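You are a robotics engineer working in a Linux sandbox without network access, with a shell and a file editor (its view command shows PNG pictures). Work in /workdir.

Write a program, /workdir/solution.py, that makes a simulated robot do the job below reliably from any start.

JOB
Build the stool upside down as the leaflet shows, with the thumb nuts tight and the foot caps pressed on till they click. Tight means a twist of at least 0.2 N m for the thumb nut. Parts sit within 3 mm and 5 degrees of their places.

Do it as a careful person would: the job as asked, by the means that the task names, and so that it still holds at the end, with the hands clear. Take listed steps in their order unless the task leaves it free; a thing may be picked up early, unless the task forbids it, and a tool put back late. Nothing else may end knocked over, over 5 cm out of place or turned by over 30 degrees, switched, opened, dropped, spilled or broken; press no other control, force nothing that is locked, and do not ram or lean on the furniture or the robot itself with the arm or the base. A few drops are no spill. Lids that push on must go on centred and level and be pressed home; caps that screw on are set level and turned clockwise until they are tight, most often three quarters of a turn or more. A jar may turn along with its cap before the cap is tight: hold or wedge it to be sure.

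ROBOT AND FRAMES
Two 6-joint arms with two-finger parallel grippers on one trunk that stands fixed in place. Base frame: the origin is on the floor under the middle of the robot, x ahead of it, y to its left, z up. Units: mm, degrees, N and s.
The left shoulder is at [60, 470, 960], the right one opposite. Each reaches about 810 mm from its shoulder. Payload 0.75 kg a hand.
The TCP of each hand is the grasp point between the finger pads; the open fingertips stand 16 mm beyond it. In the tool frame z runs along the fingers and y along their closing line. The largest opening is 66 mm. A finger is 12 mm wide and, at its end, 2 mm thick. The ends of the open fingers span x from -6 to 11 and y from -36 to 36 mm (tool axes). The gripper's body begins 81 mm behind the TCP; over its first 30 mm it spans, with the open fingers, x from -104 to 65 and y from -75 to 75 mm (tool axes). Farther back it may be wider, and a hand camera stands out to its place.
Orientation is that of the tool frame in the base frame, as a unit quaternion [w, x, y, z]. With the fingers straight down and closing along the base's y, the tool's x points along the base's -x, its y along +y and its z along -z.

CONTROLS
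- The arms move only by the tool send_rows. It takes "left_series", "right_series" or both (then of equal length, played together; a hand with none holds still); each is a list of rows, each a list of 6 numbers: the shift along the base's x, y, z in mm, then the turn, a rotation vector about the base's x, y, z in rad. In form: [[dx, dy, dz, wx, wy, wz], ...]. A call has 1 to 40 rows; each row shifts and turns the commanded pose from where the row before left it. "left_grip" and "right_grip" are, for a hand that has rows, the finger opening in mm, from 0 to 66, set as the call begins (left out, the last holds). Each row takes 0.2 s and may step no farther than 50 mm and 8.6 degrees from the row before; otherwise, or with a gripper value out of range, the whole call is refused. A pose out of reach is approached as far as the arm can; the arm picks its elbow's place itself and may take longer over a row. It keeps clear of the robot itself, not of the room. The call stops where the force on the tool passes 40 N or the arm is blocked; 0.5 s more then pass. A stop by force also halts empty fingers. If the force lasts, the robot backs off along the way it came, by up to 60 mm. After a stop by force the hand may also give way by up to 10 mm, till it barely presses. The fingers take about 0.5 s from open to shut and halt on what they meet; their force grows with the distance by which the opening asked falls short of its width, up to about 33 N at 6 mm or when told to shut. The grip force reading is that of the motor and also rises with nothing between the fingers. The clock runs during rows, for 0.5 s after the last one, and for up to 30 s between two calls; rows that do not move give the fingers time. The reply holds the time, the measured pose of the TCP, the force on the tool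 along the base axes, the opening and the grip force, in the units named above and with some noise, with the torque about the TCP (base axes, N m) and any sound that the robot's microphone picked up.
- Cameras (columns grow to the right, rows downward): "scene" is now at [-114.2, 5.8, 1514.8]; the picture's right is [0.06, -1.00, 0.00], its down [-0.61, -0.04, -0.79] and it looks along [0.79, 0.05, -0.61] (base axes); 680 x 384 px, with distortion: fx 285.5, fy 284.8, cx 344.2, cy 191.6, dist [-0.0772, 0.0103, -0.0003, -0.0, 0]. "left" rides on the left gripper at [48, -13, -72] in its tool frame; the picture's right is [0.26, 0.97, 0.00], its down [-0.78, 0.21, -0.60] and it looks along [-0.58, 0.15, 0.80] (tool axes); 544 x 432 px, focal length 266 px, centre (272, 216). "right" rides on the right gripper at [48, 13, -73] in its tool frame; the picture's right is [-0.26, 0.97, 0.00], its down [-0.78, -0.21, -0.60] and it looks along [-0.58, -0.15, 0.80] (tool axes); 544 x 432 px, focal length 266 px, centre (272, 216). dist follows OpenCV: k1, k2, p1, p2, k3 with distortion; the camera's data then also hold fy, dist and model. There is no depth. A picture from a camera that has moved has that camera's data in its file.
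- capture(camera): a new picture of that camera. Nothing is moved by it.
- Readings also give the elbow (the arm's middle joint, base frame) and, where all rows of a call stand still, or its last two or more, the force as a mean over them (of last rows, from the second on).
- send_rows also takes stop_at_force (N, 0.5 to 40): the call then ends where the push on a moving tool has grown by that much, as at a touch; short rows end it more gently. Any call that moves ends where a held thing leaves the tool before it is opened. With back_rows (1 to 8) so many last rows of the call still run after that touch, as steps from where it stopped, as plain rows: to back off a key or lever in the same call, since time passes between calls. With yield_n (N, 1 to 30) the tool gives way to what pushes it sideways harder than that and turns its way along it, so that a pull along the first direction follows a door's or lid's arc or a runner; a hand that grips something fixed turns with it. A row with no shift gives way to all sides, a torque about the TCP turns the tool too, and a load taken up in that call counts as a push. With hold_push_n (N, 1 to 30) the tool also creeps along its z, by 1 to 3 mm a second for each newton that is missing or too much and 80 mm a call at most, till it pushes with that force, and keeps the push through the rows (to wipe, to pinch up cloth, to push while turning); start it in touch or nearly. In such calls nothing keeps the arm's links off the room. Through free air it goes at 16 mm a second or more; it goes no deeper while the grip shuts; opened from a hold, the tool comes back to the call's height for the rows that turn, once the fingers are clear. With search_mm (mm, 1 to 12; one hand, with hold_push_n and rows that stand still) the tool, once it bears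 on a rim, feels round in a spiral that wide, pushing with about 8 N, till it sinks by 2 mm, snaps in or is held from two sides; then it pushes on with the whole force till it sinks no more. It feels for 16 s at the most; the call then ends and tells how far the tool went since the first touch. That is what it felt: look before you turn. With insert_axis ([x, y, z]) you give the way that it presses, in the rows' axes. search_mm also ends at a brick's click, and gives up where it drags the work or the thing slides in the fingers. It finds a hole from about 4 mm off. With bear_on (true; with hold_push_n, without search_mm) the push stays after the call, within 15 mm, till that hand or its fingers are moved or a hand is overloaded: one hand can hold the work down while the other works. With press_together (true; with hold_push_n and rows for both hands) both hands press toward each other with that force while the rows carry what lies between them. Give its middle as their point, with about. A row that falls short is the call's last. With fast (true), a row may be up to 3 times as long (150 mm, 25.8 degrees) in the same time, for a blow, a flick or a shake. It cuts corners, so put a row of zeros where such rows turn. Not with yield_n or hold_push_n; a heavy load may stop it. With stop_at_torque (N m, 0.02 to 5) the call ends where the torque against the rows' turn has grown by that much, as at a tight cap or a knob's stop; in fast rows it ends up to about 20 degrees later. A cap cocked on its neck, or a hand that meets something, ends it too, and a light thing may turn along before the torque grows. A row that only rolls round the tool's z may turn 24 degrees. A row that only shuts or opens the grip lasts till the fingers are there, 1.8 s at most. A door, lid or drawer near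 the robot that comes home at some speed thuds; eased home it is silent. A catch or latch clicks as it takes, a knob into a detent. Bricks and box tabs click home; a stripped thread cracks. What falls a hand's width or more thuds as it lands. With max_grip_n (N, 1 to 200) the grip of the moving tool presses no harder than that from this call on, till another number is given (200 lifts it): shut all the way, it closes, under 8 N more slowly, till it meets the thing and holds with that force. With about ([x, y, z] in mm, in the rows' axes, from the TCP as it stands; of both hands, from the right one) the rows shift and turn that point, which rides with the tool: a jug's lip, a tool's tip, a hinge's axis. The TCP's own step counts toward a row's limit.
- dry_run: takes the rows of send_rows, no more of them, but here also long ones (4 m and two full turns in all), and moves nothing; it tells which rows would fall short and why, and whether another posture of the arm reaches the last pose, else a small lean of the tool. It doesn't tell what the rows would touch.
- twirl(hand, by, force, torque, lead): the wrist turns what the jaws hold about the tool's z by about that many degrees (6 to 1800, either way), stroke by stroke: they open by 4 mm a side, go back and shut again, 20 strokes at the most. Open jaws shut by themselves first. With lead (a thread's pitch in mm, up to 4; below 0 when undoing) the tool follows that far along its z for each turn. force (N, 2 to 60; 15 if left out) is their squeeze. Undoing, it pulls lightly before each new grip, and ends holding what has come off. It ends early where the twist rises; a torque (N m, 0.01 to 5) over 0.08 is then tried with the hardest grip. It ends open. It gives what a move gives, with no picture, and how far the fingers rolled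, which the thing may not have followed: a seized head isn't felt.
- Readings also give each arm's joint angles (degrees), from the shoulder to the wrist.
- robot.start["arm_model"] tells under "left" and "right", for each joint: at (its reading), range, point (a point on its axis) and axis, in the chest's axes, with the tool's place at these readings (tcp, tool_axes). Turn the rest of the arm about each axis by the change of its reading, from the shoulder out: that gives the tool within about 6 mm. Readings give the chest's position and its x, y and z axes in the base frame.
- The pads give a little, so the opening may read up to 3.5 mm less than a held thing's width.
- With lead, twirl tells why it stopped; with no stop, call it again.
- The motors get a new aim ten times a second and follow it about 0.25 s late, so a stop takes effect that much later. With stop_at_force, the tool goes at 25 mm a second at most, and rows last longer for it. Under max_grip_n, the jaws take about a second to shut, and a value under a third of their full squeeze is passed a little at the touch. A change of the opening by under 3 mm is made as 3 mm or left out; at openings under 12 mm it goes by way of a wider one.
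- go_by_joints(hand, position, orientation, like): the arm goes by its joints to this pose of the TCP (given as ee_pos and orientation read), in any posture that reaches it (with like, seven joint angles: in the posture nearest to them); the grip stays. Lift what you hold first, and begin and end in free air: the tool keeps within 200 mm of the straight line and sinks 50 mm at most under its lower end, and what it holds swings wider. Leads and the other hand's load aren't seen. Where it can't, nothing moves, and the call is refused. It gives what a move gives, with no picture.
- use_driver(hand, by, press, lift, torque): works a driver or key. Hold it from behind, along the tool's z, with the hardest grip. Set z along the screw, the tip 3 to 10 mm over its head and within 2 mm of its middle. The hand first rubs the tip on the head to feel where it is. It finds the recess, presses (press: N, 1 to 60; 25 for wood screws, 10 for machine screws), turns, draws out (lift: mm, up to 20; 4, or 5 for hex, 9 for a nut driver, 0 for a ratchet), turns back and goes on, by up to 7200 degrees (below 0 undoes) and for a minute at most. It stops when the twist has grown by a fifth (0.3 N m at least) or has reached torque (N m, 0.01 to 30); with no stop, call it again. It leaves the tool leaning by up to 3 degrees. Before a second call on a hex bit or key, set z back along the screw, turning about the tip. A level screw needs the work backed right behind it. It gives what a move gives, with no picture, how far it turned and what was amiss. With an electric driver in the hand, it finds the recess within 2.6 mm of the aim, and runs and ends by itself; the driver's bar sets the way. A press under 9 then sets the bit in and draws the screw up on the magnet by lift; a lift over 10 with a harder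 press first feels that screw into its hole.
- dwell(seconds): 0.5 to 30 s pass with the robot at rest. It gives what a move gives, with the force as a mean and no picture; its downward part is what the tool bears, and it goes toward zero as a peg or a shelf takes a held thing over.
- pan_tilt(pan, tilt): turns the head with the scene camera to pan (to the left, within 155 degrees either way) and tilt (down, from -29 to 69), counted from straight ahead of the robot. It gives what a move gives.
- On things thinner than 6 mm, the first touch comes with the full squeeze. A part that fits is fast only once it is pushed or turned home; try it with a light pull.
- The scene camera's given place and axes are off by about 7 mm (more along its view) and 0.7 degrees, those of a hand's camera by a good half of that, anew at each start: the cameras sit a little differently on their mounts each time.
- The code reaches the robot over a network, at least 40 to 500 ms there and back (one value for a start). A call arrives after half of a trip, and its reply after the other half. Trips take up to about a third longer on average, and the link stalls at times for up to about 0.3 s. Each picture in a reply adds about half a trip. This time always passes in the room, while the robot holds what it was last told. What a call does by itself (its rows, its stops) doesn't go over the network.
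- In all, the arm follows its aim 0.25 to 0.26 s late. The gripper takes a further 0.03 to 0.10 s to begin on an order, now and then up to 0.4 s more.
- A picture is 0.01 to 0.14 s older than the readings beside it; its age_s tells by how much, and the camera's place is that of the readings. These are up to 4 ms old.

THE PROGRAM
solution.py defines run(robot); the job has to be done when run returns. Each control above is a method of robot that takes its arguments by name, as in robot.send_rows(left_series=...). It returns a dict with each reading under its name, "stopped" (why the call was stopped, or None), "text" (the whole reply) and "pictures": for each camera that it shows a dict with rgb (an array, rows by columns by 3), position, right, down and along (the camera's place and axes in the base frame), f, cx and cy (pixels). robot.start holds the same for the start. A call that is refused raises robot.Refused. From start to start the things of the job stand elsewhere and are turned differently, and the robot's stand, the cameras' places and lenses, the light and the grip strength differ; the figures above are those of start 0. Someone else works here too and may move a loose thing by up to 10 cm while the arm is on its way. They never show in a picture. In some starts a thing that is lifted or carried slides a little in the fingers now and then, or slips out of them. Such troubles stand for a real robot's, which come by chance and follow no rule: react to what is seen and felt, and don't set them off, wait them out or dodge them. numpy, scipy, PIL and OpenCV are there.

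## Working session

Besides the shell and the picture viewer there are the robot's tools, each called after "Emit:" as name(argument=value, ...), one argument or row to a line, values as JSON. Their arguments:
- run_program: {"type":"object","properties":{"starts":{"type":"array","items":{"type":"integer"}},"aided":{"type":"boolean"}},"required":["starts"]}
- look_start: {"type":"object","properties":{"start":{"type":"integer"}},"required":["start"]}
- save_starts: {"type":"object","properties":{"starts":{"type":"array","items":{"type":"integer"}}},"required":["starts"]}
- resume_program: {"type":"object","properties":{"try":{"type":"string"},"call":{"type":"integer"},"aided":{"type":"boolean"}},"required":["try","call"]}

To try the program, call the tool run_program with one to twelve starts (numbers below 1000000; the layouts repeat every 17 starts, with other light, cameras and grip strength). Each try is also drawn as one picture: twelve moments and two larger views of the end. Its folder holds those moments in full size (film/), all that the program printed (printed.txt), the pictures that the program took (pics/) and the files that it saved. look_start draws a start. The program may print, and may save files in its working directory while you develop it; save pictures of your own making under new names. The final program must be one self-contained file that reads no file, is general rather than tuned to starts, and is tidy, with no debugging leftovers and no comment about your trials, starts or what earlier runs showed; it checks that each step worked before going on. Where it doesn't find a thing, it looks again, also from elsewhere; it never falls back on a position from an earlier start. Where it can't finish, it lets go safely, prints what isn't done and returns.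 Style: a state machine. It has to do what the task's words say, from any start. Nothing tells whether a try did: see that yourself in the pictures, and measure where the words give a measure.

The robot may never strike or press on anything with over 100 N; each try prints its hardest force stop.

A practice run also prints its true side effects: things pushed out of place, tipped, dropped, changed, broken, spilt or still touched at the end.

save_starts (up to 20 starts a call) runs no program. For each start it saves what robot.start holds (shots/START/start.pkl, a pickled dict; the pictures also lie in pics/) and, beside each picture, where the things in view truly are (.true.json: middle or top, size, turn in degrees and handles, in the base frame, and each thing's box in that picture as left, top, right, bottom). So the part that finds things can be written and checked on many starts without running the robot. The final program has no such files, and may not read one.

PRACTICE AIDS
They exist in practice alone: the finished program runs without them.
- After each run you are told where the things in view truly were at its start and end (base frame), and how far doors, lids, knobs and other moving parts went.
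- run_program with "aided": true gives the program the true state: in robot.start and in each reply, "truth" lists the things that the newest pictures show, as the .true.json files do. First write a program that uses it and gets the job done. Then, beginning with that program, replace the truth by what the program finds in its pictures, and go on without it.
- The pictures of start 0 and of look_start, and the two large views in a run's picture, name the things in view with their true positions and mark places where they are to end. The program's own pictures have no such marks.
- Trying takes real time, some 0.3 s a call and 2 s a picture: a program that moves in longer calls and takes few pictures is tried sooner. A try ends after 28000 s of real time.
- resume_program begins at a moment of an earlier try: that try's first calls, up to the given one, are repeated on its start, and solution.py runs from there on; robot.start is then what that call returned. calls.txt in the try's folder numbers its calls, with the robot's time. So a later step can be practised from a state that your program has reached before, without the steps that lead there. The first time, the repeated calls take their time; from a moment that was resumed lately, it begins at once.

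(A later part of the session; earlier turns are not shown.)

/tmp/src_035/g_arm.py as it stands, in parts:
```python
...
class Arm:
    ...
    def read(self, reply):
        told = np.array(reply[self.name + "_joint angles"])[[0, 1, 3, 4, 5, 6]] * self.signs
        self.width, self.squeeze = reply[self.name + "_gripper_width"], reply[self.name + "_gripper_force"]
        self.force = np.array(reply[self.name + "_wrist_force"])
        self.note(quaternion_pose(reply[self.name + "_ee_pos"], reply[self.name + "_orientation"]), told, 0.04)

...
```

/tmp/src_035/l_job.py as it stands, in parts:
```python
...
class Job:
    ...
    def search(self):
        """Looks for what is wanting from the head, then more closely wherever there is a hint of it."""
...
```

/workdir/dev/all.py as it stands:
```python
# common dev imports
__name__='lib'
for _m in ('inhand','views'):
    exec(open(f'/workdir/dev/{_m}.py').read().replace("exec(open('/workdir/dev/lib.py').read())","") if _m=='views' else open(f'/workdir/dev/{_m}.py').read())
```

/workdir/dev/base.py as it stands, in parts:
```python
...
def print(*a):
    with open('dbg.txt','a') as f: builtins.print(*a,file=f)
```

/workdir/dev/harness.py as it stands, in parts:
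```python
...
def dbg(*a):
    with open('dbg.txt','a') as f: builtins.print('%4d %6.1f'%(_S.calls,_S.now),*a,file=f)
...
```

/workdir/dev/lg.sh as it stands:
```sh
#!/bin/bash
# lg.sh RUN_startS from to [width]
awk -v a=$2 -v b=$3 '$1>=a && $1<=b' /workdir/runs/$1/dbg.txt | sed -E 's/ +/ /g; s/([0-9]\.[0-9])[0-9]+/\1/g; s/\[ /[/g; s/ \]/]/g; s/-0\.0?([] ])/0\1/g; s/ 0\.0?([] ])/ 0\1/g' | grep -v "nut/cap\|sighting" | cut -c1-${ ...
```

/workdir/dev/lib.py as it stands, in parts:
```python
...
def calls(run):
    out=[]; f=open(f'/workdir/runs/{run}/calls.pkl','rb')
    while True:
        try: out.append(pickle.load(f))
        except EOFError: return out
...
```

```bash
cd /workdir; bash dev/lg.sh 035_start225 470 494 220; python3 - <<'E'
import pickle
C=pickle.load(open('/workdir/runs/035_start225/calls.pkl','rb'))
print(type(C),len(C))
for k in (485,486,487,488,489):
    c=C[k]
    print(k, type(c), [str(x)[:600] for x in c][:2] if isinstance(c,(list,tuple)) else list(c))
E
```

```text
 470 846.3 look r [0 0 0 0. 0 0] seat 0.6 leg 0.6 stra 0.5 stra 0 wash 0.5 | held 0.5 [0.0 0 0 0.1 -0.2 0]
 470 846.3 entered [-0.4 -0.3 7.4] 0.3
 470 846.3 lower [-0.4 -0.3 3.9 0.2 -0.1 0] pent [0.9 0.6 0.2] F [-2.8 -4.6 1.4]
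 471 848.6 nudge [0.4 0.3 -4.1 0 0. 0] by [0.8 0.6 -4.3] exp [0.4 0.3 -4.1 0 0 0.0] got [1.8 -0.7 -3.5 0 0 0.1]
 471 848.6 lower [1.3 -1.0 0.3 0.1 -0.1 0] pent [0.4 1.0 -0.1] F [-3.1 -5.3 2.2]
 471 848.6 down [1.3 -1.0 3.8] 0.2
 474 853.7 follow r 5 miss [0.1 0 -0.2 0 0.1 -0.1] F [4.1 5. -1.9]
 474 853.7 === CHECK cpu 68 06:37:10
 475 853.7 look r [0 0 0 0 0 0] seat 0.6 leg 0.4 leg 0.6 leg 0.7 leg 0.6 stra 0.5 stra 0.3 wash 0.9
 475 853.7 CHECK washer 0.9 [-0.7 -0.4 0.7 0.1 -0.3 0]
 475 853.7 === CHOOSE cpu 69 06:37:11
 475 853.7 direct nut [609.4 -466.4 740.0] -> [475.7 -140.2 771.7] right 0.9 apart 4.0
 475 853.7 === PICK cpu 71 06:37:14
 475 853.7 PICK nut [609.4 -466.4 740.0] right cost 0.9 tilt 0 to [475.7 -140.2 771.7] slot
 475 853.7 route r to [612.3 -466.5 810.0] q [1. 50. 60. 0 70. 2.] length 790 least gap 28.0
 477 868.6 follow r 21 miss [-0.1 0.1 0 -0.1 0 0] F [-6.1 -0.4 -0.8]
 478 868.6 look r [0. 0 0.0 0 0. 0] nut 0.6
 479 871.4 follow r 4 miss [0.0 0.2 -0.3 0 0.4 0] F [0.4 -0.1 1.]
 480 871.4 look r [-0.1 -0.1 -0.1 0 0 0] nut 0.4
 481 874.0 follow r 3 miss [0.0 0 0 0 0.2 0.2] F [0.2 -0.5 1.5]
 482 874.0 look r [0 -0.2 0 0 0. 0] nut 0.5
 483 876.2 nudge [1.1 -0.2 0.3 0 -0.2 0.3] by [3.9 -0.2 3.7] exp [1.1 0 0.2 0 0.3 0] got [1.3 0.7 -0.5 0 0.4 0.1]
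 484 878.0 gripped nut 24.8 25.0 [0.6 1.5 -0.9 0.1 0.6 0.1]
 485 880.2 follow r 5 miss [0.1 0 -0.1 0 0 0] F [-0.1 -0.2 -2.2]
 486 880.2 look r [0. 0 0. 0 0. 0] nut 0.3 | held 0.3 [0.1 0 0.7 -0.5 0.3 0]
 486 880.2 === FIT cpu 73 06:37:34
 486 880.2 route r to [475.6 -136.4 832.5] q [39. 44. 66. 0 70. -50.] length 634 least gap 20.1
 487 884.5 >> send_rows ['stopped in row 9 (right hand): the held thing left the tool; the commanded pose is now the measured one']
 488 885.7 >> go_by_joints ['heard: thud, thud, thud']
 488 885.7 UPSET FIT Upset('stopped in row 9 (right hand): the held thing left the tool; the commanded pose is now the measured one')
 488 885.7 === REGROUP cpu 73 06:37:40
 491 891.4 follow r 7 miss [0.0 -0.3 0.2 0 -0.2 -0.2] F [-0.2 0.4 -3.2]
 492 891.4 look r [-0.1 0.4 0.2 0.1 -0.1 0] seat 1.0 wash 0.5 leg 0.6 nut 0.6
 492 891.4 === CHOOSE cpu 73 06:37:45
 492 891.4 === RECOVER cpu 73 06:37:45
 492 891.4 route r to [392.2 -348.7 909.2] q [21. 6. 113. 0 61. 21.] length 33 least gap 62.0
 493 894.0 follow r 3 miss [0.2 -0.1 -0.1 0 0 0] F [3.4 1.7 -1.]
 494 894.0 look r [0 0 0 0. 0 0] seat 0.9 wash 0.5 leg 0.6 nut 0.6
 494 894.0 traces
 494 894.0 route r to [300. -600. 1060.] q [-28. -17. 108. -1. 89. -8.] length 345 least gap 62.0
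<class 'tuple'> 4Traceback (most recent call last):
  File "<stdin>", line 5, in <module>
IndexError: tuple index out of range
```

```bash
cd /workdir; sed -n 485,492p runs/035_start225/calls.txt | cut -c1-400; python3 - <<'E'
import pickle
C=pickle.load(open('/workdir/runs/035_start225/calls.pkl','rb'))
print([type(c) for c in C], [len(c) if hasattr(c,'__len__') else c for c in C]); print(str(C)[:700])
E
grep -n "def calls" -A12 dev/*.py | head -40
```

```text
485 880.2 s send_rows
486 880.7 s capture
487 884.5 s send_rows
488 885.7 s go_by_joints
489 886.9 s go_by_joints
490 888.7 s send_rows
491 891.4 s send_rows
492 891.9 s capture
[<class 'int'>, <class 'str'>, <class 'dict'>, <class 'dict'>] [1, 12, 4, 22]
(1, 'go_by_joints', {'hand': 'left', 'position': [329.34002740271916, 122.61988055354654, 1013.4072242239115], 'orientation': [0.0056507906771125285, 0.0010539872791351628, 0.9999606987120542, -0.0067497190192953565], 'like': [52.22873397618857, 15.331319936829306, 0.0, 78.58361446559269, -0.03717050475808486, 85.07700141386734, 52.11081529245756]}, {'stopped': None, 'text': 'time: 1.3\nleft_ee_pos: [330.4, 121.1, 993.4]\nleft_orientation: [-0.007, 0.001, 1.0, 0.01]\nleft_wrist_force: [2.2, -3.0, -0.5]\nleft_wrist_torque: [-0.06, -0.06, 0.02]\nleft_gripper_width: 66.0\nleft_gripper_force: 0.0\nleft_joint angles: [52.2, 17.8, 0.0, 78.8, 0.0, 84.8, 52.1]\nleft_elbow: [150.8, 353.1, 1227.0]\nri
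dev/lib.py:53:def calls(run):
dev/lib.py-54-    out=[]; f=open(f'/workdir/runs/{run}/calls.pkl','rb')
dev/lib.py-55-    while True:
dev/lib.py-56-        try: out.append(pickle.load(f))
dev/lib.py-57-        except EOFError: return out
dev/lib.py-58-def pics_of(run):
dev/lib.py-59-    return [(kw['camera'],r['pictures'][kw['camera']]) for _,n,kw,r in calls(run) if n=='capture']
dev/lib.py-60-def paintmap(p):
dev/lib.py-61-    im=np.zeros(p.rgb.shape)
dev/lib.py-62-    for k,c in dict(green=(0,110,0),wood=(200,60,0),gold=(255,230,0),steel=(150,150,150)).items(): im+=p.paint[k][...,None]*c
dev/lib.py-63-    b=p.paint['black'][...,None]; return np.clip(im*(1-b)+b*np.array([0,60,255]),0,255).astype('uint8')
dev/lib.py-64-def gam(p): return np.clip(255*(p.rgb/255)**.7,0,255).astype('uint8')
dev/lib.py-65-def track(run):
```

```bash
cd /workdir; cat > /tmp/t.py <<'E'
exec(open('/workdir/dev/all.py').read())
import glob,re
for d in sorted(glob.glob('/workdir/runs/03[2-5]_start*')):
    run=d.split('/')[-1]
    L=open(d+'/dbg.txt').read().splitlines()
    hits=[i for i,l in enumerate(L) if '>> send_rows' in l and 'left the tool' in l]
    if not hits: continue
    C={c[0]:c for c in calls(run)}
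    for i in hits:
        k=int(L[i].split()[0]); c=C[k]; hand='left' if 'left_series' in c[2] else 'right'
        rows=np.array(c[2][hand+'_series']); row=int(re.search(r'row (\d+)',L[i]).group(1))
        pick=[l for l in L[:i] if ' PICK ' in l and '===' not in l and 'UPSET' not in l][-1]
        found=[l for l in L[i:] if 'sized up' in l or 'found again' in l][:1]
        print(run[:3],run[9:],k,pick.split()[3],'at',np.round(c[3][hand+'_ee_pos']).astype(int),'row',row,'/',len(rows),'speed',np.linalg.norm(rows[max(row-3,0):row,:3],axis=1).round()*5, '|',found[0].split(None,2)[2][:70] if found else '')
E
python3 /tmp/t.py
```

```text
032 2 522 leg at [535 594 930] row 13 / 15 speed [165. 105.  90.] | found again washer board [ 507.15 -257.98  740.37] -> washer board [ 5
032 3 453 nut at [ 405 -269  859] row 33 / 40 speed [30. 30. 35.] | found again washer board [ 390.52 -256.64  740.4 ] -> washer board [ 3
032 8 507 washer at [408 -26 832] row 17 / 40 speed [30. 30. 30.] | found again cap [552.07 182.02 739.75] -> cap [552.92 182.84 740.13] 0
032 9 381 strap at [394 214 809] row 5 / 7 speed [40. 30. 20.] | found again cap [485.85 362.77 739.08] -> cap [483.97 362.21 739.07] 5
034 204 963 nut at [484 -40 803] row 7 / 7 speed [0. 0. 0.] | sized up nut 0.30 0.58 lean 0 [482.11 -30.65 781.16]
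034 210 118 leg at [522 375 940] row 23 / 38 speed [45. 90. 90.] | found again cap [543.23 278.44 740.28] -> cap [542.86 278.38 740.25] -
034 210 368 washer at [ 376 -165  838] row 11 / 40 speed [35. 35. 35.] | sized up washer 0.50 0.84 lean 0 [ 380.64 -166.97  739.97]
034 211 632 nut at [501 -48 807] row 7 / 7 speed [0. 0. 0.] | found again cap [280.56 239.35 739.45] -> cap [280.59 239.35 739.59] -
034 214 318 strap at [401 297 807] row 5 / 7 speed [40. 30. 20.] | found again washer board [ 354.19 -287.81  739.65] -> washer board [ 3
035 225 487 nut at [ 409 -348  844] row 9 / 25 speed [105.  75.  80.] | found again cap [724.28 303.12 739.92] -> cap [723.27 303.19 739.92] -
035 229 831 nut at [408  15 835] row 6 / 8 speed [110. 180. 135.] | sized up nut 0.28 0.47 lean 0 [340.75  18.68 788.69]
035 229 871 nut at [342  25 845] row 4 / 35 speed [55. 55. 50.] | sized up nut 0.08 0.22 lean 90 [296.47  49.86 773.46]
035 232 538 washer at [502  46 803] row 4 / 5 speed [30. 20.  5.] | sized up washer 0.39 0.78 lean 20 [493.39  47.16 767.5 ]
```

View /workdir/runs/035_start225/film.png

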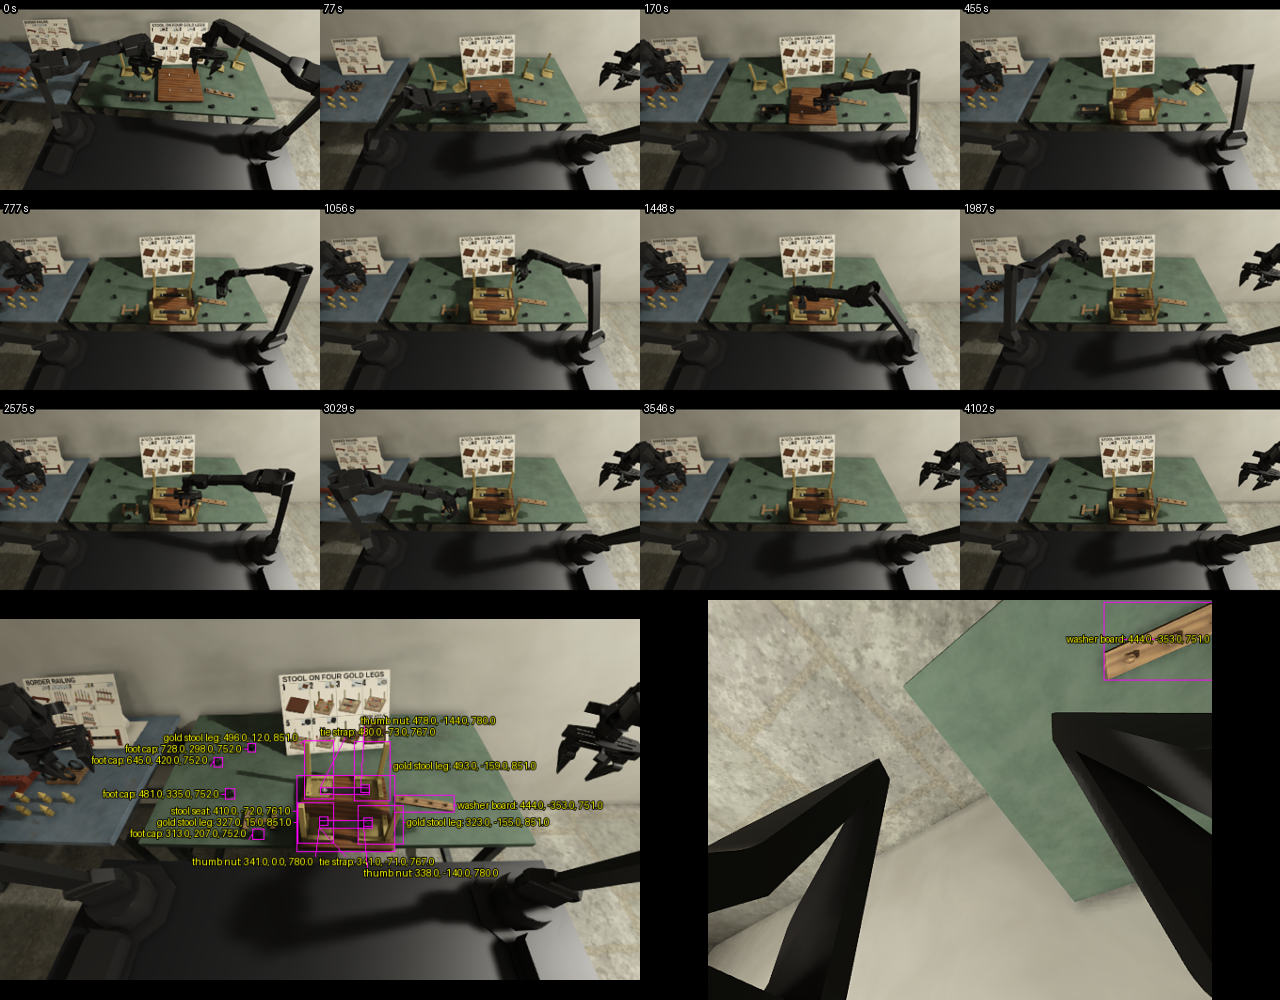

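```bash
cd /workdir; bash dev/lg.sh 035_start232 533 625 190 | grep -v " nudge \| follow " | cut -c1-190
```

```text
 533 743.7 gripped washer 18.8 22.9 [-0.8 1.2 1.7 0.3 0 0]
 535 745.7 look l [0 0 0 0 0 0] seat 0.5 leg 0.6 stra 0.3 stra 0.2 wash 0.8 wash 0.9 | held 0.9 [-1.7 0.1 -0.6 0.4 0.1 0]
 535 745.7 === FIT cpu 78 06:40:01
 535 745.7 route l to [506.0 56.1 824.3] q [-45. 52. 53. 5. 61. 162.] length 160 least gap 21.9
 537 748.3 look l [0 0 -0.1 0 0.0 0] seat 0.8 leg 0.6 leg 0.7 leg 0.6 stra 0.7 stra 0.7 wash 0.8 wash 0.4 | held 0.8 [0.1 0 -0.1 -0.1 0 0]
 538 750.3 >> send_rows ['stopped in row 4 (left hand): the held thing left the tool; the commanded pose is now the measured one']
 539 751.1 UPSET FIT Upset('stopped in row 4 (left hand): the held thing left the tool; the commanded pose is now the measured one')
 539 751.1 === REGROUP cpu 78 06:40:20
 543 755.5 look l [-0.1 0 0 0 0 0.0] seat 0.8 leg 0.6 leg 0.8 leg 0.6 leg 0.6 stra 0.7 stra 0.7 wash 0.4
 543 755.5 === CHOOSE cpu 78 06:40:36
 543 755.5 === RECOVER cpu 78 06:40:36
 543 755.5 route l to [469.6 120.1 906.2] q [-37. 24. 91. -18. 38. -145.] length 552 least gap 19.7
 546 767.7 look l [-0.3 0.1 0 -0.1 0 0] seat 0.8 leg 0.8 leg 0.6 leg 0.6 leg 0.7 stra 0.9 stra 0.5 cap 0.5 cap 0.6 cap 0.7 wash 0.9
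 546 767.7 traces [491.9 45.8 767.2] [450.6 -88.2 767.2] [413.1 -149.9 767.2] [328.5 210.5 743.2] [412.8 -159.9 767.2] [405.8 -177.5 743.2] [405.5 -188.5 743.2]
 546 767.7 route l to [447.9 45.8 841.0] q [-52. 47. 61. 14. 64. -57.] length 254 least gap 38.3
 548 773.0 look l [0.0 -0.2 0 0 0 0] seat 0.8 leg 0.8 leg 0.6 leg 0.7 stra 0.5 stra 0.7 wash 0.6
 548 773.0 route l to [472.6 85.7 841.0] q [-42. 40. 72. -5. 53. 20.] length 116 least gap 24.6
 550 776.2 look l [0 0 -0.1 -0.1 0 0] seat 0.8 leg 0.7 leg 0.6 leg 0.7 leg 0.6 stra 0.7 stra 0.6 nut 0.3 wash 0.7 wash 0.7
 550 776.2 route l to [300. 600. 1060.] q [27. -18. 108. 0 89. 7.] length 680 least gap 18.6
 551 781.2 route r to [494.9 -15.3 827.1] q [39. 54. 54. 28. 55. -63.] length 823 least gap 31.9
 553 786.7 gone cap [432.8 239.3 738.9] 0.3 0.0
 553 786.7 look r [0.0 0.2 0 0 0 0] seat 0.8 leg 0.5 leg 0.8 leg 0.7 stra 0.6 cap 0.3 cap 0.4 wash 0.6
 553 786.7 sized up washer 0.3 0.7 lean 20 [493.3 47.1 767.5]
 553 786.7 === CHOOSE cpu 83 06:41:00
 553 786.7 === PICK cpu 87 06:41:04
 553 786.7 PICK washer [493.3 46.8 766.5] left cost 5.8 tilt 12 to [438. 102.1 763.4] spot
 553 786.7 route r to [300. -600. 1060.] q [-28. -16. 107. 0 89. -8.] length 814 least gap 35.2
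 554 798.8 route l to [479.4 71.0 819.7] q [-42. 41. 79. -12. 37. -153.] length 736 least gap 24.1
 556 803.4 look l [0.0 0 0 0 0 0] seat 0.9 leg 0.8 leg 0.7 stra 0.2 stra 0.8 cap 0.7 wash 0.9
 558 805.5 look l [0 -0.1 -0.1 0 0.0 0] seat 0.8 leg 0.6 stra 0 stra 0.6 cap 0.5 wash 0.9
 559 807.7 >> send_rows ['stopped in row 4 (left hand): the force on the tool passed its limit at 50 N (the readings are from after the stop); the commanded pose is now the measured one']
 560 808.5 UPSET PICK Upset('stopped in row 4 (left hand): the force on the tool passed its limit at 50 N (the readings are from after the stop); the commanded pose is now the measured one')
 560 808.5 === REGROUP cpu 88 06:41:27
 564 812.7 new cap [432.7 239.3 739.2] 26 0.6
 564 812.7 look l [0.0 0.1 0 0 0 0] seat 1.0 leg 0.6 leg 0.6 leg 0.7 stra 0.5 stra 0.8 cap 0.6 wash 0.3 wash 1.0 cap 0.6
 564 812.7 === CHOOSE cpu 89 06:41:30
 564 812.7 === PICK cpu 92 06:41:34
 564 812.7 PICK washer [492.6 46.6 766.7] left cost 6.7 tilt 13 to [438.0 102.3 763.5] spot
 564 812.7 route l to [484.6 56.3 825.5] q [-45. 47. 62. -1. 55. 5.] length 304 least gap 19.8
 566 822.9 look l [-0.1 0 0 0 0 0.0] seat 0.9 leg 0.8 leg 0.6 stra 0 stra 0.6 wash 0.6
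 568 825.1 look l [0 -0.2 -0.1 0 0 0] seat 0.9 leg 0.8 leg 0.5 stra 0.7 wash 0.7
 569 826.9 >> send_rows ['stopped in row 3 (left hand): the force on the tool passed its limit at 40 N (the readings are from after the stop); the commanded pose is now the measured one']
 570 827.7 UPSET PICK Upset('stopped in row 3 (left hand): the force on the tool passed its limit at 40 N (the readings are from after the stop); the commanded pose is now the measured one')
 570 827.7 === REGROUP cpu 93 06:41:52
 574 831.9 look l [0.2 0 0 0 0.0 0] seat 0.9 leg 0.8 leg 0.6 stra 0.4 stra 0.7 wash 0.8
 574 831.9 === CHOOSE cpu 94 06:42:04
 574 831.9 === RECOVER cpu 94 06:42:04
 574 831.9 route l to [457.2 109.7 906.3] q [-39. 24. 93. -17. 37. -148.] length 321 least gap 17.4
 576 838.6 look l [-0.1 0 -0.1 0 0 0] seat 0.9 leg 0.8 leg 0.6 leg 0.4 leg 0.7 stra 0.9 stra 0.5 cap 0.5 cap 0.7 wash 0.9 cap 0.7
 576 838.6 traces [492.4 46. 767.3] [448.8 -88.2 767.3] [412.4 -152.1 767.3] [406.3 -178.9 743.3]
 576 838.6 route l to [470.4 84.1 841.1] q [-42. 40. 72. -5. 53. 20.] length 284 least gap 26.3
 578 845.2 look l [0 0 -0.2 0 0 0] seat 0.8 leg 0.8 leg 0.6 leg 0.7 leg 0.6 stra 0.8 stra 0.6 nut 0.4 wash 0.7 wash 0.7
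 578 845.2 route l to [300. 600. 1060.] q [27. -18. 108. 0 89. 7.] length 703 least gap 19.8
 579 850.3 route r to [463.9 -9.9 864.2] q [48. 50. 50. 3. 66. -13.] length 742 least gap 39.0
 581 854.7 look r [0.0 0.1 0 0 0 0] seat 0.5 leg 0.7 leg 0.7 leg 0.7 stra 0.7 stra 0.7 wash 0.7 wash 0.5
 581 854.7 route r to [494.3 -14.0 827.2] q [39. 54. 54. 28. 56. -63.] length 100 least gap 46.5
 583 857.2 gone cap [432.8 239.3 739.2] 0.3 0.0
 583 857.2 look r [0 0.1 -0.2 0 0.0 0] seat 0.8 leg 0.6 leg 0.8 leg 0.7 stra 0.6 cap 0.6 wash 0.5 cap 0.3
 583 857.2 sized up washer 0.3 0.8 lean 0 [492.8 47.5 770.6]
 583 857.2 === CHOOSE cpu 98 06:42:22
 583 857.2 === SEARCH cpu 98 06:42:22
 583 857.2 route r to [300. -600. 1060.] q [-28. -16. 107. 0 89. -8.] length 818 least gap 33.7
 585 865.3 found again washer board [482.0 -347.9 739.3] -> washer board [485.0 -349.6 739.2] -0 0.4 1.0 0.9
 585 865.3 found again cap [396.6 185.6 739.2] -> cap [394.9 185.5 739.2] -0 0.4 0.7 0.6
 585 865.3 overlook seat 0.8 wash 0.9 leg 0.6 leg 0.6 leg 0.7 leg 0.7 stra 0.5 stra 0.5 cap 0.3 cap 0.4 cap 0.4 nut 0.6 nut 0.7 nut 0.6 wash 0.8 nut 0.2 wash 0.5 wash 0.8 wash 0.7
 585 865.3 route l to [440.0 239.3 844.1] q [-32. 27. 94. 1. 59. -33.] length 502 least gap 62.0
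 587 869.5 new cap [433.1 239.4 739.2] 27 0.6
 587 869.5 look l [-0.2 0 0.0 0 0 0.0] seat 1.0 leg 0.7 cap 0.5 cap 0.6 cap 0.5
 587 869.5 === CHOOSE cpu 99 06:42:30
 587 869.5 direct washer [492.0 47.2 769.1] -> [509.3 54.0 769.1] left 1.5 apart 5.3
 587 869.5 === PICK cpu 99 06:42:30
 587 869.5 PICK washer [492.0 47.2 769.1] left cost 1.5 tilt 15 to [509.3 54.0 769.1] slot
 587 869.5 route l to [483.4 52.2 829.9] q [-47. 48. 60. 6. 58. -19.] length 237 least gap 26.8
 589 872.7 look l [0 -0.2 -0.1 0 0.0 0] seat 0.9 leg 0.7 leg 0.6 stra 0.5 stra 0.7 wash 1.0
 591 874.7 look l [-0.1 -0.3 -0.1 0 0 0] seat 0.9 leg 0.7 stra 0.6 wash 1.0
 593 876.3 look l [0.0 0.4 -0.1 0 0 0] seat 0.9 leg 0.7 stra 0.6 wash 0.9
 593 876.3 lower [-1.2 0.5 3.1 0 0.1 -0.6] pent [0.0 0 0.0] F [-4.7 5.6 1.5]
 594 877.6 lower [1.3 -0.2 2.6 -0.3 0 -0.2] pent [-0.7 0.8 -5.1] F [-5.8 7.7 6.5]
 595 878.6 lower [2.5 -0.7 2.3 -0.1 -0.6 -0.3] pent [-1.8 0.9 -2.2] F [1.5 -1.4 9.6]
 596 879.5 lower [2.4 -0.7 2.3 -0.3 -1. -0.3] pent [-2.8 0.9 -2.8] F [2.2 -1.6 11.]
 597 880.5 lower [2.4 -0.7 2.4 -0.4 -1.2 -0.4] pent [-3.5 0 -2.6] F [5.6 -4.9 9.1]
 598 881.9 gripped washer 18.4 22.9 [5.9 4.7 2.6 -0.4 -1.3 0.6]
 600 883.9 look l [0 -0.1 0 0.0 0 0.0] seat 0.8 leg 0.6 leg 0.6 stra 0.6 stra 0.7 wash 0.3 wash 0.7 | held 0.7 [0.0 0 0.0 0.6 -0.1 -0.1]
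 600 883.9 UPSET PICK Upset('the washer has slipped in the fingers')
 600 883.9 === REGROUP cpu 100 06:43:33
 601 883.9 look l [0 0 0 0 0.0 0] seat 0.9 leg 0.7 leg 0.6 stra 0.6 stra 0.6 wash 0.3 wash 0.8 | held 0.8 [0 0 0.0 0.2 -0.2 0]
 601 883.9 route l to [463.9 0.4 809.3] q [-52. 56. 50. 9. 60. -25.] length 66 least gap 21.5
 601 883.9 === SET_DOWN cpu 101 06:43:35
 601 883.9 route l to [463.9 0.4 809.3] q [-52. 56. 50. 9. 60. -25.] length 66 least gap 21.5
 603 887.1 look l [0.0 -0.3 0.2 0 0 0] seat 0.3 leg 0.5 stra 0.4 stra 0.5 wash 0.8 | held 0.8 [-0.1 0 -0.2 -0.2 0.6 0]
 608 893.2 look l [0.0 -0.1 -0.2 0 0 0.1] seat 0.8 leg 0.6 leg 0.7 leg 0.6 stra 0.4 stra 0.7 wash 0.7
 608 893.2 === CHOOSE cpu 102 06:43:58
 608 893.2 direct washer [459.8 5.9 761.1] -> [509.3 54.0 769.1] left 1.7 apart 5.5
 608 893.2 === PICK cpu 102 06:43:58
 608 893.2 PICK washer [459.8 5.9 761.1] left cost 1.7 tilt 15 to [509.3 54.0 769.1] slot
 608 893.2 route l to [452.8 13.1 821.9] q [-50. 50. 58. 2. 57. -5.] length 24 least gap 39.6
 610 895.1 look l [-0.3 0 0 0.0 0 0] seat 0.7 leg 0.7 leg 0.7 leg 0.6 stra 0.6 stra 0.7 wash 0.5 wash 0.9 wash 0.7
 612 897.1 look l [0.0 -0.1 0 0. 0 0] seat 0.7 leg 0.7 leg 0.7 leg 0.5 stra 0.5 stra 0.6 wash 0.5 wash 0.7
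 614 898.6 look l [0 0 -0.1 0 0 0] seat 0.6 leg 0.7 leg 0.5 stra 0.5 stra 0.5 wash 0.5 wash 0.7
 615 900.0 lower [-0.9 0.6 2.2 0.1 0 0.2] pent [0. 0 0] F [-3.7 5. 1.1]
 616 901.0 lower [0.4 -1.1 1.7 -0.1 -0.2 0.3] pent [-0.4 0.5 -3.7] F [-4.7 5.8 5.]
 617 902.0 lower [0.9 -1.7 1.6 -0.3 -0.4 0.2] pent [-0.2 1.2 -1.4] F [2.4 -3.1 8.6]
 618 903.0 lower [0.8 -1.5 1.7 -0.5 -0.6 0.1] pent [0.3 1.0 -0.6] F [3.9 -5.2 8.5]
 619 904.4 gripped washer 18.4 22.9 [0.8 -1.3 1.8 -0.7 -0.4 0]
 621 906.4 look l [0.0 0 0.0 0 0 0] seat 0.7 leg 0.8 leg 0.7 leg 0.5 stra 0.5 stra 0.7 wash 0.8 | held 0.8 [-0.3 0 0.2 -0.4 0.8 0]
 621 906.4 === FIT cpu 103 06:44:54
 621 906.4 route l to [511.4 53.1 826.5] q [-45. 52. 54. 5. 58. -18.] length 85 least gap 21.4
 623 908.7 look l [0 0 0 0 0 0] seat 0.8 leg 0.6 leg 0.7 stra 0.8 stra 0.7 wash 0.6 wash 1.0 | held 1.0 [0.0 0.1 0.3 0 -0.6 0.1]
 625 910.6 look l [0 0 0.1 0 0 0.0] seat 0.8 leg 0.7 leg 0.6 stra 0.8 stra 0.6 wash 0.4 wash 0.8 | held 0.8 [0 0.1 0.2 0 -0.1 0]
```

```bash
cd /workdir; bash dev/lg.sh 035_start229 735 925 170 | grep -v " nudge \| follow \| feel \| route \| traces\| lower " | cut -c1-170
```

```text
 735 1173.8 === CHOOSE cpu 87 06:55:43
 735 1173.8 direct nut [271.0 -470.2 739.6] -> [367.7 55.1 771.4] right 2.7 apart 4.4
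 735 1173.8 === PICK cpu 88 06:55:43
 735 1173.8 PICK nut [271.0 -470.2 739.6] right cost 2.7 tilt 15 to [367.7 55.1 771.4] slot
 737 1181.0 look r [-0.2 0 0.0 0 0. 0] wash 0.2 nut 0.8
 739 1183.2 look r [-0.1 -0.2 0 0.0 0 0] wash 0 nut 0.7
 741 1185.1 look r [0.1 -0.2 0.1 0 0 0] nut 0.6
 743 1188.1 gripped nut 24.8 31.9 [-0.5 0.6 0.1 0.2 -0.1 0.2]
 745 1190.0 look r [0. 0 0. 0 0 0.] wash 0.2 nut 0.5 | held 0.5 [0 0 -0.2 -0.1 -0.5 0]
 745 1190.0 === FIT cpu 89 06:55:55
 747 1195.0 look r [0.3 0 -0.1 0 0 0.0] seat 0.7 leg 0.6 leg 0.5 leg 0.7 stra 0.5 stra 0.9 nut 0.6 nut 0.5 | held 0.5 [0.3 0 -0.2 -0.4 0.2 -0.1]
 749 1197.1 look r [-0.1 -0.1 0.1 0 0 0] seat 0.7 leg 0.6 leg 0.5 leg 0.6 stra 0.4 nut 0.6 nut 0.4 | held 0.4 [0.0 0 -0.3 0 -0.1 0]
 750 1197.1 look r [0 0 0 0 0 0.] seat 0.6 leg 0.6 leg 0.5 leg 0.6 stra 0.4 nut 0.6 nut 0.5 | held 0.5 [-0.1 -0.1 -0.1 0.3 -0.7 0.1]
 760 1225.0 >> send_rows ['the right tool went since the first touch: [-0.3, 0.0, -0.6]']
 764 1228.3 look r [0.5 0.8 -0.4 0 0 0] seat 0.8 leg 0.6 leg 0.5 stra 0.4 nut 0.6 nut 0.4 | held 0.4 [0 0 -0.1 0 -1.3 0]
 766 1230.5 look r [0.3 0.3 0.2 0 0 -0.1] seat 1.0 leg 0.6 leg 0.5 stra 0.4 nut 0.5 nut 0.4 | held 0.4 [0.1 0 0.1 0 -0.7 0.1]
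 769 1234.4 joints [6.4 7.4 7.1 2.9 -1.2 -0.3] got [0.1 0.1 0 0 0 0]
 770 1234.4 look r [0.1 0.2 0 0 0 0] seat 0.2 leg 0 leg 0.1 stra 0 nut 0.1 wash 0.4 nut 0.4 | held 0.4 [0.1 0 0.2 0 -0.9 0]
 776 1257.5 >> send_rows ['the right tool went since the first touch: [-1.4, -1.0, -2.0]']
 780 1260.8 stool [-2.7 -2.5 0 0 0 1.2] seat 0.8 leg 0.6 leg 0.6 leg 0.4 stra 0.3 nut 0.3
 780 1260.8 look r [0 0 -0.2 0 0 0] seat 0.8 leg 0.6 leg 0.6 leg 0.4 stra 0.3 nut 0.3 nut 0.5 | held 0.5 [-0.6 0.1 -0.3 0.1 0.4 -0.1]
 782 1264.5 look r [0.5 0.4 0 0.0 0 0] seat 0.9 leg 0.6 leg 0.6 stra 0.4 nut 0.5 nut 0.4 | held 0.4 [-0.1 0 -0.1 0.1 0.5 0]
 786 1268.5 look r [0.8 0.7 -0.5 0 -0.1 -0.2] seat 0.7 leg 0.3 leg 0.5 stra 0.2 nut 0.6 nut 0.5 | held 0.5 [0.1 0 0.2 -0.1 0.9 0]
 792 1292.1 >> send_rows ['the right tool went since the first touch: [-0.3, -0.6, -1.3]']
 796 1295.4 stool [-1.0 -3.7 0 0. 0 1.0] seat 0.8 leg 0.6 leg 0.6 stra 0.4 nut 0.4
 796 1295.4 look r [0.6 -0.1 0 0.0 0 0] seat 0.8 leg 0.6 leg 0.6 stra 0.4 nut 0.4 nut 0.5 | held 0.5 [0 0 0 -0.1 0 0]
 798 1298.3 look r [0.7 0.6 0.3 0 0 0] seat 0.9 leg 0.6 leg 0.5 stra 0.4 nut 0.6 nut 0.5 | held 0.5 [0.0 0 0.0 0 0 0.1]
 801 1302.2 joints [1.5 0.8 6.4 2. -0.9 -0.3] got [0.0 0 0.1 0 0 0]
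 802 1302.2 look r [0.9 1.2 -0.3 0 0 -0.1] seat 0.7 leg 0.6 leg 0.4 stra 0.4 nut 0.6 nut 0.4 | held 0.4 [0.0 0 0.0 0 -0.1 0.1]
 808 1325.9 >> send_rows ['the right tool went since the first touch: [-0.2, 0.0, -1.0]']
 812 1329.2 look r [0.6 -0.1 -0.5 0 0 0] seat 0 leg 0 leg 0.4 stra 0 nut 0.2 nut 0.4 | held 0.4 [0.0 0 0 0.1 0.3 0]
 814 1331.5 stool [-1.4 -1.7 0 0 0 1.1] seat 0.8 leg 0.6 leg 0.5 stra 0.4 nut 0.6
 814 1331.5 look r [0.5 1.0 0.4 0 0 0] seat 0.8 leg 0.6 leg 0.5 stra 0.4 nut 0.6 nut 0.4 | held 0.4 [0.1 0 0.1 0.1 0.3 0]
 817 1336.3 joints [0.9 0.6 6.3 1.7 -1.0 0.4] got [0.0 0 0 0.1 0 0.0]
 818 1336.3 look r [0.5 1.1 0.1 0 0 -0.1] seat 0.7 leg 0.6 leg 0.5 stra 0.3 nut 0.6 nut 0.5 | held 0.5 [0 0 0.1 0.1 -0.7 0.1]
 825 1361.0 >> send_rows ['the right tool went since the first touch: [-0.4, -0.3, -1.0]']
 828 1364.3 UPSET FIT Upset('the nut does not go on')
 828 1364.3 === REGROUP cpu 98 07:06:14
 829 1364.3 stool [-3.2 -4.2 0 0 0 1.2] seat 0.9 leg 0.6 leg 0.5 stra 0.3 nut 0.6
 829 1364.3 look r [0.0 0 -0.2 0 0 0] seat 0.9 leg 0.6 leg 0.5 stra 0.3 nut 0.6 nut 0.4 | held 0.4 [0.3 0 0.3 0 0.6 0.2]
 830 1368.5 === SET_DOWN cpu 100 07:06:35
 831 1371.1 >> send_rows ['stopped in row 6 (right hand): the held thing left the tool; the commanded pose is now the measured one']
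 832 1372.0 UPSET SET_DOWN Upset('stopped in row 6 (right hand): the held thing left the tool; the commanded pose is now the measured one')
 832 1372.0 === REGROUP cpu 101 07:06:43
 836 1376.7 stool [-6.6 -11.6 0 0 0 2.8] seat 0.4 leg 0.7 leg 0.5 leg 0.8 stra 0.5 stra 0.5 nut 0.4 wash 0 wash 0.8
 836 1376.7 look r [0.0 -0.7 0 -0.1 0 0.0] seat 0.4 leg 0.7 leg 0.5 leg 0.8 stra 0.5 stra 0.5 nut 0.4 wash 0 wash 0.8
 836 1376.7 === CHOOSE cpu 101 07:06:46
 836 1376.7 === RECOVER cpu 101 07:06:46
 839 1388.6 look r [-0.2 -0.2 -0.7 0 0.0 0] seat 0.5 leg 0.7 leg 0.7 leg 0.7 leg 0.8 stra 0.4 stra 0.3 cap 0.7 wash 0.1 nut 0.7
 842 1399.8 overlook seat 0.7 wash 0.5 leg 0.7 leg 0.5 leg 0.6 leg 0.7 stra 0.5 stra 0.2 cap 0.4 cap 0.8 cap 0.6 cap 0.7 nut 0.4 wash 0.1 wash 0.6 nut 0.6 nut 0.2
 844 1404.0 look l [0. 0 0. 0 0. 0] 
 846 1410.8 look l [0 0 0 0 0 0] cap 0.4
 848 1420.2 look l [-0.5 0 0.1 0 -0.1 0] seat 0.6 leg 0.7 leg 0.6 leg 0.8 stra 0.6 stra 0.8 cap 0.8 wash 0.1 wash 0.8
 850 1429.5 look l [0 -0.2 0.5 0.1 0 0] seat 0.7 leg 0.6 leg 0.7 stra 0.4 wash 0.3
 852 1438.6 look l [-0.2 0 0.6 0 0 0] seat 0.6 leg 0.7 leg 0.5 leg 0.7 stra 0.5 stra 0.4 cap 0.8 nut 0.5 wash 0.4 wash 0.9
 855 1451.5 look r [-0.2 0.3 0.2 0 0 -0.1] seat 0.6 leg 0.7 leg 0.6 stra 0.4 stra 0.2 cap 0.5 cap 0.7 cap 0.5 wash 0.4 wash 0.7
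 855 1451.5 sized up nut 0.2 0.4 lean 0 [340.7 18.6 788.6]
 855 1451.5 === CHOOSE cpu 112 07:07:38
 855 1451.5 direct nut [340.7 18.6 780.1] -> [477.6 41.7 771.8] left 1.0 apart 4.3
 855 1451.5 === PICK cpu 113 07:07:39
 855 1451.5 PICK nut [340.7 18.6 780.1] left cost 1.0 tilt 10 to [477.6 41.7 771.8] slot
 858 1469.0 look l [0.0 -0.1 0.3 0 0 0.0] seat 0.8 leg 0.7 leg 0.6 leg 0.7 stra 0.6 cap 0.5 cap 0.7 nut 0.7
 860 1471.4 look l [-0.1 -0.1 0.1 0 0 0] seat 0.9 leg 0.6 leg 0.6 stra 0.6 cap 0.7 nut 0.6
 862 1473.5 look l [0.1 0 0.3 0 0 0] seat 0.9 leg 0.6 leg 0.6 stra 0.5 nut 0.6
 868 1481.0 gripped nut 24.8 32.1 [-0.1 -0.3 -0.5 0.5 0.6 -0.5]
 870 1482.9 look l [0.3 -2.0 -0.7 0 0 0.2] seat 0.8 leg 0.6 leg 0.6 stra 0.4 cap 0.5 nut 0.6 | held 0.6 [1.1 -0.6 1.3 0 0.6 0]
 870 1482.9 === FIT cpu 115 07:08:09
 871 1485.0 >> send_rows ['stopped in row 4 (left hand): the held thing left the tool; the commanded pose is now the measured one']
 872 1485.9 UPSET FIT Upset('stopped in row 4 (left hand): the held thing left the tool; the commanded pose is now the measured one')
 872 1485.9 === REGROUP cpu 115 07:08:15
 876 1490.6 look l [0.3 0.6 0.1 0.1 0 0.] seat 0.7 leg 0.7 leg 0.9 leg 0.7 stra 0.6 cap 0.5 cap 0.7 wash 0.1
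 876 1490.6 === CHOOSE cpu 115 07:08:18
 876 1490.6 === RECOVER cpu 115 07:08:18
 878 1493.4 look l [-0.1 -0.2 0 0.0 0 0.0] seat 0.7 leg 0.8 leg 0.7 leg 0.6 leg 0.7 stra 0.5 stra 0.5 cap 0.8 cap 0.7 nut 0.5 wash 0 wash 0.8
 880 1497.9 look l [0 -0.1 0.2 0 0 0] seat 0.8 leg 0.8 leg 0.5 leg 0.6 leg 0.6 stra 0.6 stra 0.2 cap 0.6 cap 0.6 cap 0.7 wash 0.6 wash 0.8
 882 1504.5 look l [0.2 -0.2 0.1 0 0.0 0] seat 0.7 leg 0.7 leg 0.8 stra 0.4 wash 0.3
 884 1508.1 look l [0.4 -0.5 0 0 0 0] seat 0.7 leg 0.7 leg 0.7 stra 0.5 wash 0.0
 884 1508.1 sized up nut 0 0.2 lean 90 [296.4 49.8 773.4]
 886 1517.2 look l [0 -0.1 -0.2 0 0 0] seat 0.6 leg 0.7 leg 0.6 leg 0.7 leg 0.6 stra 0.7 stra 0.3 nut 0.8 wash 0.7 wash 0.7 nut 0.6
 888 1522.9 look l [0.4 -0.5 0.3 0 0 0] seat 0.5 leg 0.6 stra 0.4 cap 0.8 wash 0.1
 891 1533.8 look l [0.2 -0.5 0.1 0.1 0 0.0] seat 0.6 leg 0.7 leg 0.7 stra 0.5 stra 0 cap 0.6 cap 0.7 cap 0.7 wash 0.1
 893 1542.5 look l [-0.1 -0.2 0 0 0 0] seat 0.6 leg 0.6 leg 0.7 leg 0.6 leg 0.8 stra 0.6 stra 0.4 cap 0.7 wash 0.7 wash 0.7 nut 0.6
 893 1542.5 sized up nut -0.2 0 lean 180 [360.1 72.0 753.4]
 895 1549.3 look l [-0.2 -0.1 -0.2 0 0 0] seat 1.0 wash 0.5 leg 0.6 leg 0.8 stra 0.4 stra 0.7 nut 0.6 wash 0.4 nut 0.3 nut 0.4
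 898 1561.9 look r [-0.4 -0.5 0.2 0 0.0 -0.1] seat 0.7 wash 0 leg 0.6 leg 0.7 leg 0.7 stra 0.6 stra 0.3 cap 0.6 nut 0.4 wash 0.9 wash 1.0 nut 0.4
 901 1572.4 look l [-0.3 0.2 -0.2 0 0 0] cap 0.7 cap 0.7
 903 1578.8 look l [0.1 0 -0.2 0 0 0] seat 1.0 leg 0.6 cap 0.6 cap 0.8
 905 1586.3 found again washer board [365.6 -287.5 740.0] -> washer board [354.1 -317.9 740.] 0 0.4 0.7 0.8
 905 1586.3 overlook seat 0.8 wash 0.9 leg 0.7 leg 0.5 leg 0.6 leg 0.7 stra 0.4 stra 0.2 cap 0.5 cap 0.6 cap 0.6 cap 0.6 nut 0.5 wash 0.1 wash 0.3 nut 0.5 nut 0.6
 907 1595.6 look r [0.0 -0.2 -0.1 0 0.1 0] seat 0.6 leg 0.8 leg 0.7 stra 0.5 wash 0.3
 909 1598.3 look r [0.2 0 0.2 0 0 0] seat 0.5 leg 0.7 leg 0.7 stra 0.5 stra 0.1 cap 0.6 cap 0.6 wash 0.2 wash 0.6
 912 1612.5 look l [-0.2 0.1 -0.2 0 0 0.0] seat 0.4 leg 0.7 leg 0.7 leg 0.5 stra 0.5 stra 0.5 nut 0.7 wash 0.3
 914 1621.2 look l [0 -0.1 0.4 0 0 0] seat 0.7 leg 0.7 leg 0.8 leg 0.7 stra 0.5 stra 0.6 cap 0.6 wash 0.8 wash 0.8
 914 1621.2 sized up nut 0.2 0.5 lean 0 [338.7 19.6 786.9]
 914 1621.2 === CHOOSE cpu 137 07:09:59
 914 1621.2 === TIGHTEN cpu 137 07:09:59
 914 1621.2 strokes 2.2 left tilt 5 120
 916 1632.9 look l [0. -0.3 0.4 0.1 0 0] seat 0.8 leg 0.6 leg 0.7 stra 0.9 stra 0.7 nut 0.5 nut 0.4
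 919 1637.9 look l [0 -0.2 0 0 0 0.0] seat 0.2 leg 0.5 stra 0.4 stra 0.7 cap 0.6 wash 0.6 nut 0.5
 923 1644.5 STROKE 0 turned 119 twist 0 width 24.8 height 6.8 miss [1.0 0.5 -3.8]
 925 1649.8 STROKE 1 turned 118 twist 0 width 24.8 height 6.5 miss [1.5 0 0.0]
```

```bash
cd /workdir; bash dev/lg.sh 035_start229 750 777 200 | cut -c1-200; sed -n 759,764p runs/035_start229/calls.txt;  python3 - <<'E'
exec(open('/workdir/dev/all.py').read())
C={c[0]:c for c in calls('035_start229')}
for k in range(758,765):
    c=C[k]; 
    if c[1]!='capture': print(k,c[1],c[3]['right_ee_pos'],c[3]['right_wrist_force'],c[3]['stopped'],[l for l in c[3]['text'].splitlines() if not l.startswith(('left','right','chest','head','time'))])
E
```

```text
 750 1197.1 look r [0 0 0 0 0 0.] seat 0.6 leg 0.6 leg 0.5 leg 0.6 stra 0.4 nut 0.6 nut 0.5 | held 0.5 [-0.1 -0.1 -0.1 0.3 -0.7 0.1]
 750 1197.1 feel [-0.3 -1.1 6.9 -1.0 0 -0.1] pent [-0.7 0 -1.9]
 751 1199.4 nudge [0.3 1.1 -2.3 0 0. 0] by [0.3 1.1 -2.2] exp [0.2 1.1 -2.2 0 0.0 0] got [-0.8 0.7 -5.0 -0.2 0.3 0]
 751 1199.4 feel [-1.1 -0.4 1.9 -1.2 0.4 -0.2] pent [0 0 0.0]
 752 1200.5 nudge [1.1 0.4 -0.3 0 0. 0] by [2.7 -3.7 -1.1] exp [1.2 0.4 -0.1 0.3 -0.1 0.1] got [0.4 0.6 -0.9 0.2 0 0]
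 752 1200.5 feel [-0.7 0.2 0.9 -0.9 0.3 -0.2] pent [0.6 -0.3 0]
 753 1201.6 nudge [0.7 -0.2 -0.3 0 0. 0] by [0.6 -0.5 -1.9] exp [0.7 -0.2 -0.2 0 0 0] got [0.2 0.2 -0.3 0.1 0 0]
 753 1201.6 feel [-0.5 0.5 0.6 -0.8 0.3 -0.1] pent [1.0 -0.6 0]
 754 1202.7 nudge [0.5 -0.5 -0.3 0 0. 0] by [0.5 -0.5 0.4] exp [0.5 -0.5 -0.2 0 0 0] got [0.1 0 -0.8 0.1 0 0]
 754 1202.7 feel [-0.3 0.4 -0.1 -0.6 0.3 -0.1] pent [1.3 -0.8 0]
 755 1203.8 nudge [0.3 -0.4 -3.8 0 0. 0] by [-0.2 -0.8 -8.4] exp [0.3 -0.4 -3.6 0 -0.2 0.1] got [0.4 0.4 -1.5 0.3 -0.1 0.1]
 755 1203.8 feel [0.1 0.9 -1.6 -0.3 0.2 0] pent [0.5 -1.3 -2.0]
 756 1204.9 nudge [-0.1 -0.9 -0.9 0 0. 0] by [-1.5 2.5 2.6] exp [-0.2 -0.8 -1.0 -0.2 0 -0.1] got [0 0 0.0 0 0 0.]
 756 1204.9 feel [0.0 0.9 -1.5 -0.3 0.2 0] pent [-0.1 -0.9 -2.2]
 757 1206.0 nudge [0 -0.9 -0.7 0 0. 0] by [2.2 -0.6 0.8] exp [0 -0.9 -0.6 -0.2 0.1 0] got [0 -0.1 0 0 0 0]
 757 1206.0 feel [0. 0.8 -1.5 -0.4 0.2 0] pent [-0.1 -1.7 -2.9]
 758 1207.0 nudge [0 -0.8 0 0 0. 0] by [0.1 -0.5 2.1] exp [0 -0.7 -0.1 -0.1 0.1 0] got [0.0 0 0 0 0 0]
 758 1207.0 feel [0.0 0.8 -1.5 -0.4 0.1 0] pent [0.0 -2.0 -0.5]
 759 1208.2 nudge [0 -0.8 -2.4 0 0. 0] by [-1.1 -2.1 -2.9] exp [0.0 -0.9 -2.4 0 0 0] got [0.0 0.1 0 0.2 0 0]
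 759 1208.2 feel [0.0 0.9 -1.6 -0.1 0.1 -0.1] pent [0.9 -1.1 -0.4]
 760 1225.0 >> send_rows ['the right tool went since the first touch: [-0.3, 0.0, -0.6]']
 763 1228.3 follow r 3 miss [0.0 1.2 0.4 0 -1.5 0] F [7.8 13.8 -16.8]
 764 1228.3 look r [0.5 0.8 -0.4 0 0 0] seat 0.8 leg 0.6 leg 0.5 stra 0.4 nut 0.6 nut 0.4 | held 0.4 [0 0 -0.1 0 -1.3 0]
 765 1230.5 follow r 3 miss [0.0 0.8 0.3 0.2 -1.2 0] F [12.9 22.9 -12.2]
 766 1230.5 look r [0.3 0.3 0.2 0 0 -0.1] seat 1.0 leg 0.6 leg 0.5 stra 0.4 nut 0.5 nut 0.4 | held 0.4 [0.1 0 0.1 0 -0.7 0.1]
 767 1232.3 nudge [0.2 0.3 8.9 0.7 0 0.6] by [-0.7 -1.7 7.3] exp [0.3 0.4 8.1 0.3 -0.1 0] got [-1.5 -1.2 0.8 -0.3 0.2 0.1]
 768 1233.4 nudge [1.7 1.6 8.0 1.0 -0.2 0.4] by [3.2 2.8 3.3] exp [2.1 2.1 6.9 0.1 0 0.2] got [-4.6 -5.8 0.8 -1.8 0.9 0.7]
 769 1234.4 follow r 1 miss [0.1 0.1 0.8 -0.1 0.9 0] F [-6.4 -5.6 -17.2]
 769 1234.4 joints [6.4 7.4 7.1 2.9 -1.2 -0.3] got [0.1 0.1 0 0 0 0]
 770 1234.4 look r [0.1 0.2 0 0 0 0] seat 0.2 leg 0 leg 0.1 stra 0 nut 0.1 wash 0.4 nut 0.4 | held 0.4 [0.1 0 0.2 0 -0.9 0]
 770 1234.4 feel [-6.3 -7.8 -1.0 -3.8 1.0 0.4] pent [1.4 2.4 2.8]
 771 1236.3 nudge [6.3 7.8 -0.3 0 0. 0] by [3.0 2.8 -6.2] exp [5.9 7.2 9.3 1.3 -0.9 0] got [0.6 1.8 0.1 -0.1 0 0.4]
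 771 1236.3 feel [-5.7 -5.9 -0.9 -4.0 1.0 0.9] pent [4.2 4.5 4.3]
 772 1237.4 nudge [5.7 5.9 -0.3 0 0. 0] by [-1.1 4. -9.3] exp [4.4 6.0 5.9 1.2 -0.8 -0.2] got [3.6 4.9 -0.1 0.7 -0.4 -0.2]
 772 1237.4 feel [-2.1 -1.0 -1.0 -3.2 0.6 0.6] pent [2.4 3.4 1.6]
 773 1238.5 nudge [2.1 1.0 -0.3 0 0. 0] by [2.4 -2.9 -2.9] exp [2.0 0.9 0.5 0.4 -0.2 0] got [0.1 0.2 0 0.1 0 0.4]
 773 1238.5 feel [-1.9 -0.7 -1.1 -3.1 0.5 1.0] pent [3.8 3.7 1.2]
 774 1239.6 nudge [1.9 0.7 -0.3 0 0. 0] by [0.6 -1.0 -3.7] exp [1.9 0.7 0.1 0.4 -0.2 0] got [0.3 0.7 0.1 0.3 0 0.2]
 774 1239.6 feel [-1.6 0 -1.0 -2.8 0.5 1.2] pent [5.0 3.4 0.6]
 775 1240.7 nudge [1.6 0 -0.3 0 0. 0] by [1.4 -0.1 -3.4] exp [1.5 0 0.2 0.1 0 -0.2] got [0 0.4 -0.1 0.2 0.1 0]
 775 1240.7 feel [-1.6 0.4 -1.1 -2.6 0.6 1.3] pent [6.4 3.4 1.3]
 776 1257.5 >> send_rows ['the right tool went since the first touch: [-1.4, -1.0, -2.0]']
759 1208.2 s send_rows
760 1225.0 s send_rows
761 1226.0 s go_by_joints
762 1226.8 s go_by_joints
763 1228.3 s send_rows
764 1228.5 s capture
758 send_rows [367.6, 56.0, 804.8] [0.2, 3.1, 2.3] None []
759 send_rows [367.7, 56.0, 804.7] [4.7, 7.7, 8.6] None []
760 send_rows [367.4, 55.7, 804.1] [2.3, 9.5, 9.0] None ['the right tool went since the first touch: [-0.3, 0.0, -0.6]']
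761 go_by_joints [367.2, 55.7, 804.3] [0.9, 2.3, -1.7] None []
762 go_by_joints [367.2, 55.7, 804.3] [3.3, 4.4, -1.1] None []
763 send_rows [366.8, 55.2, 804.3] [7.8, 13.8, -16.8] None []
```

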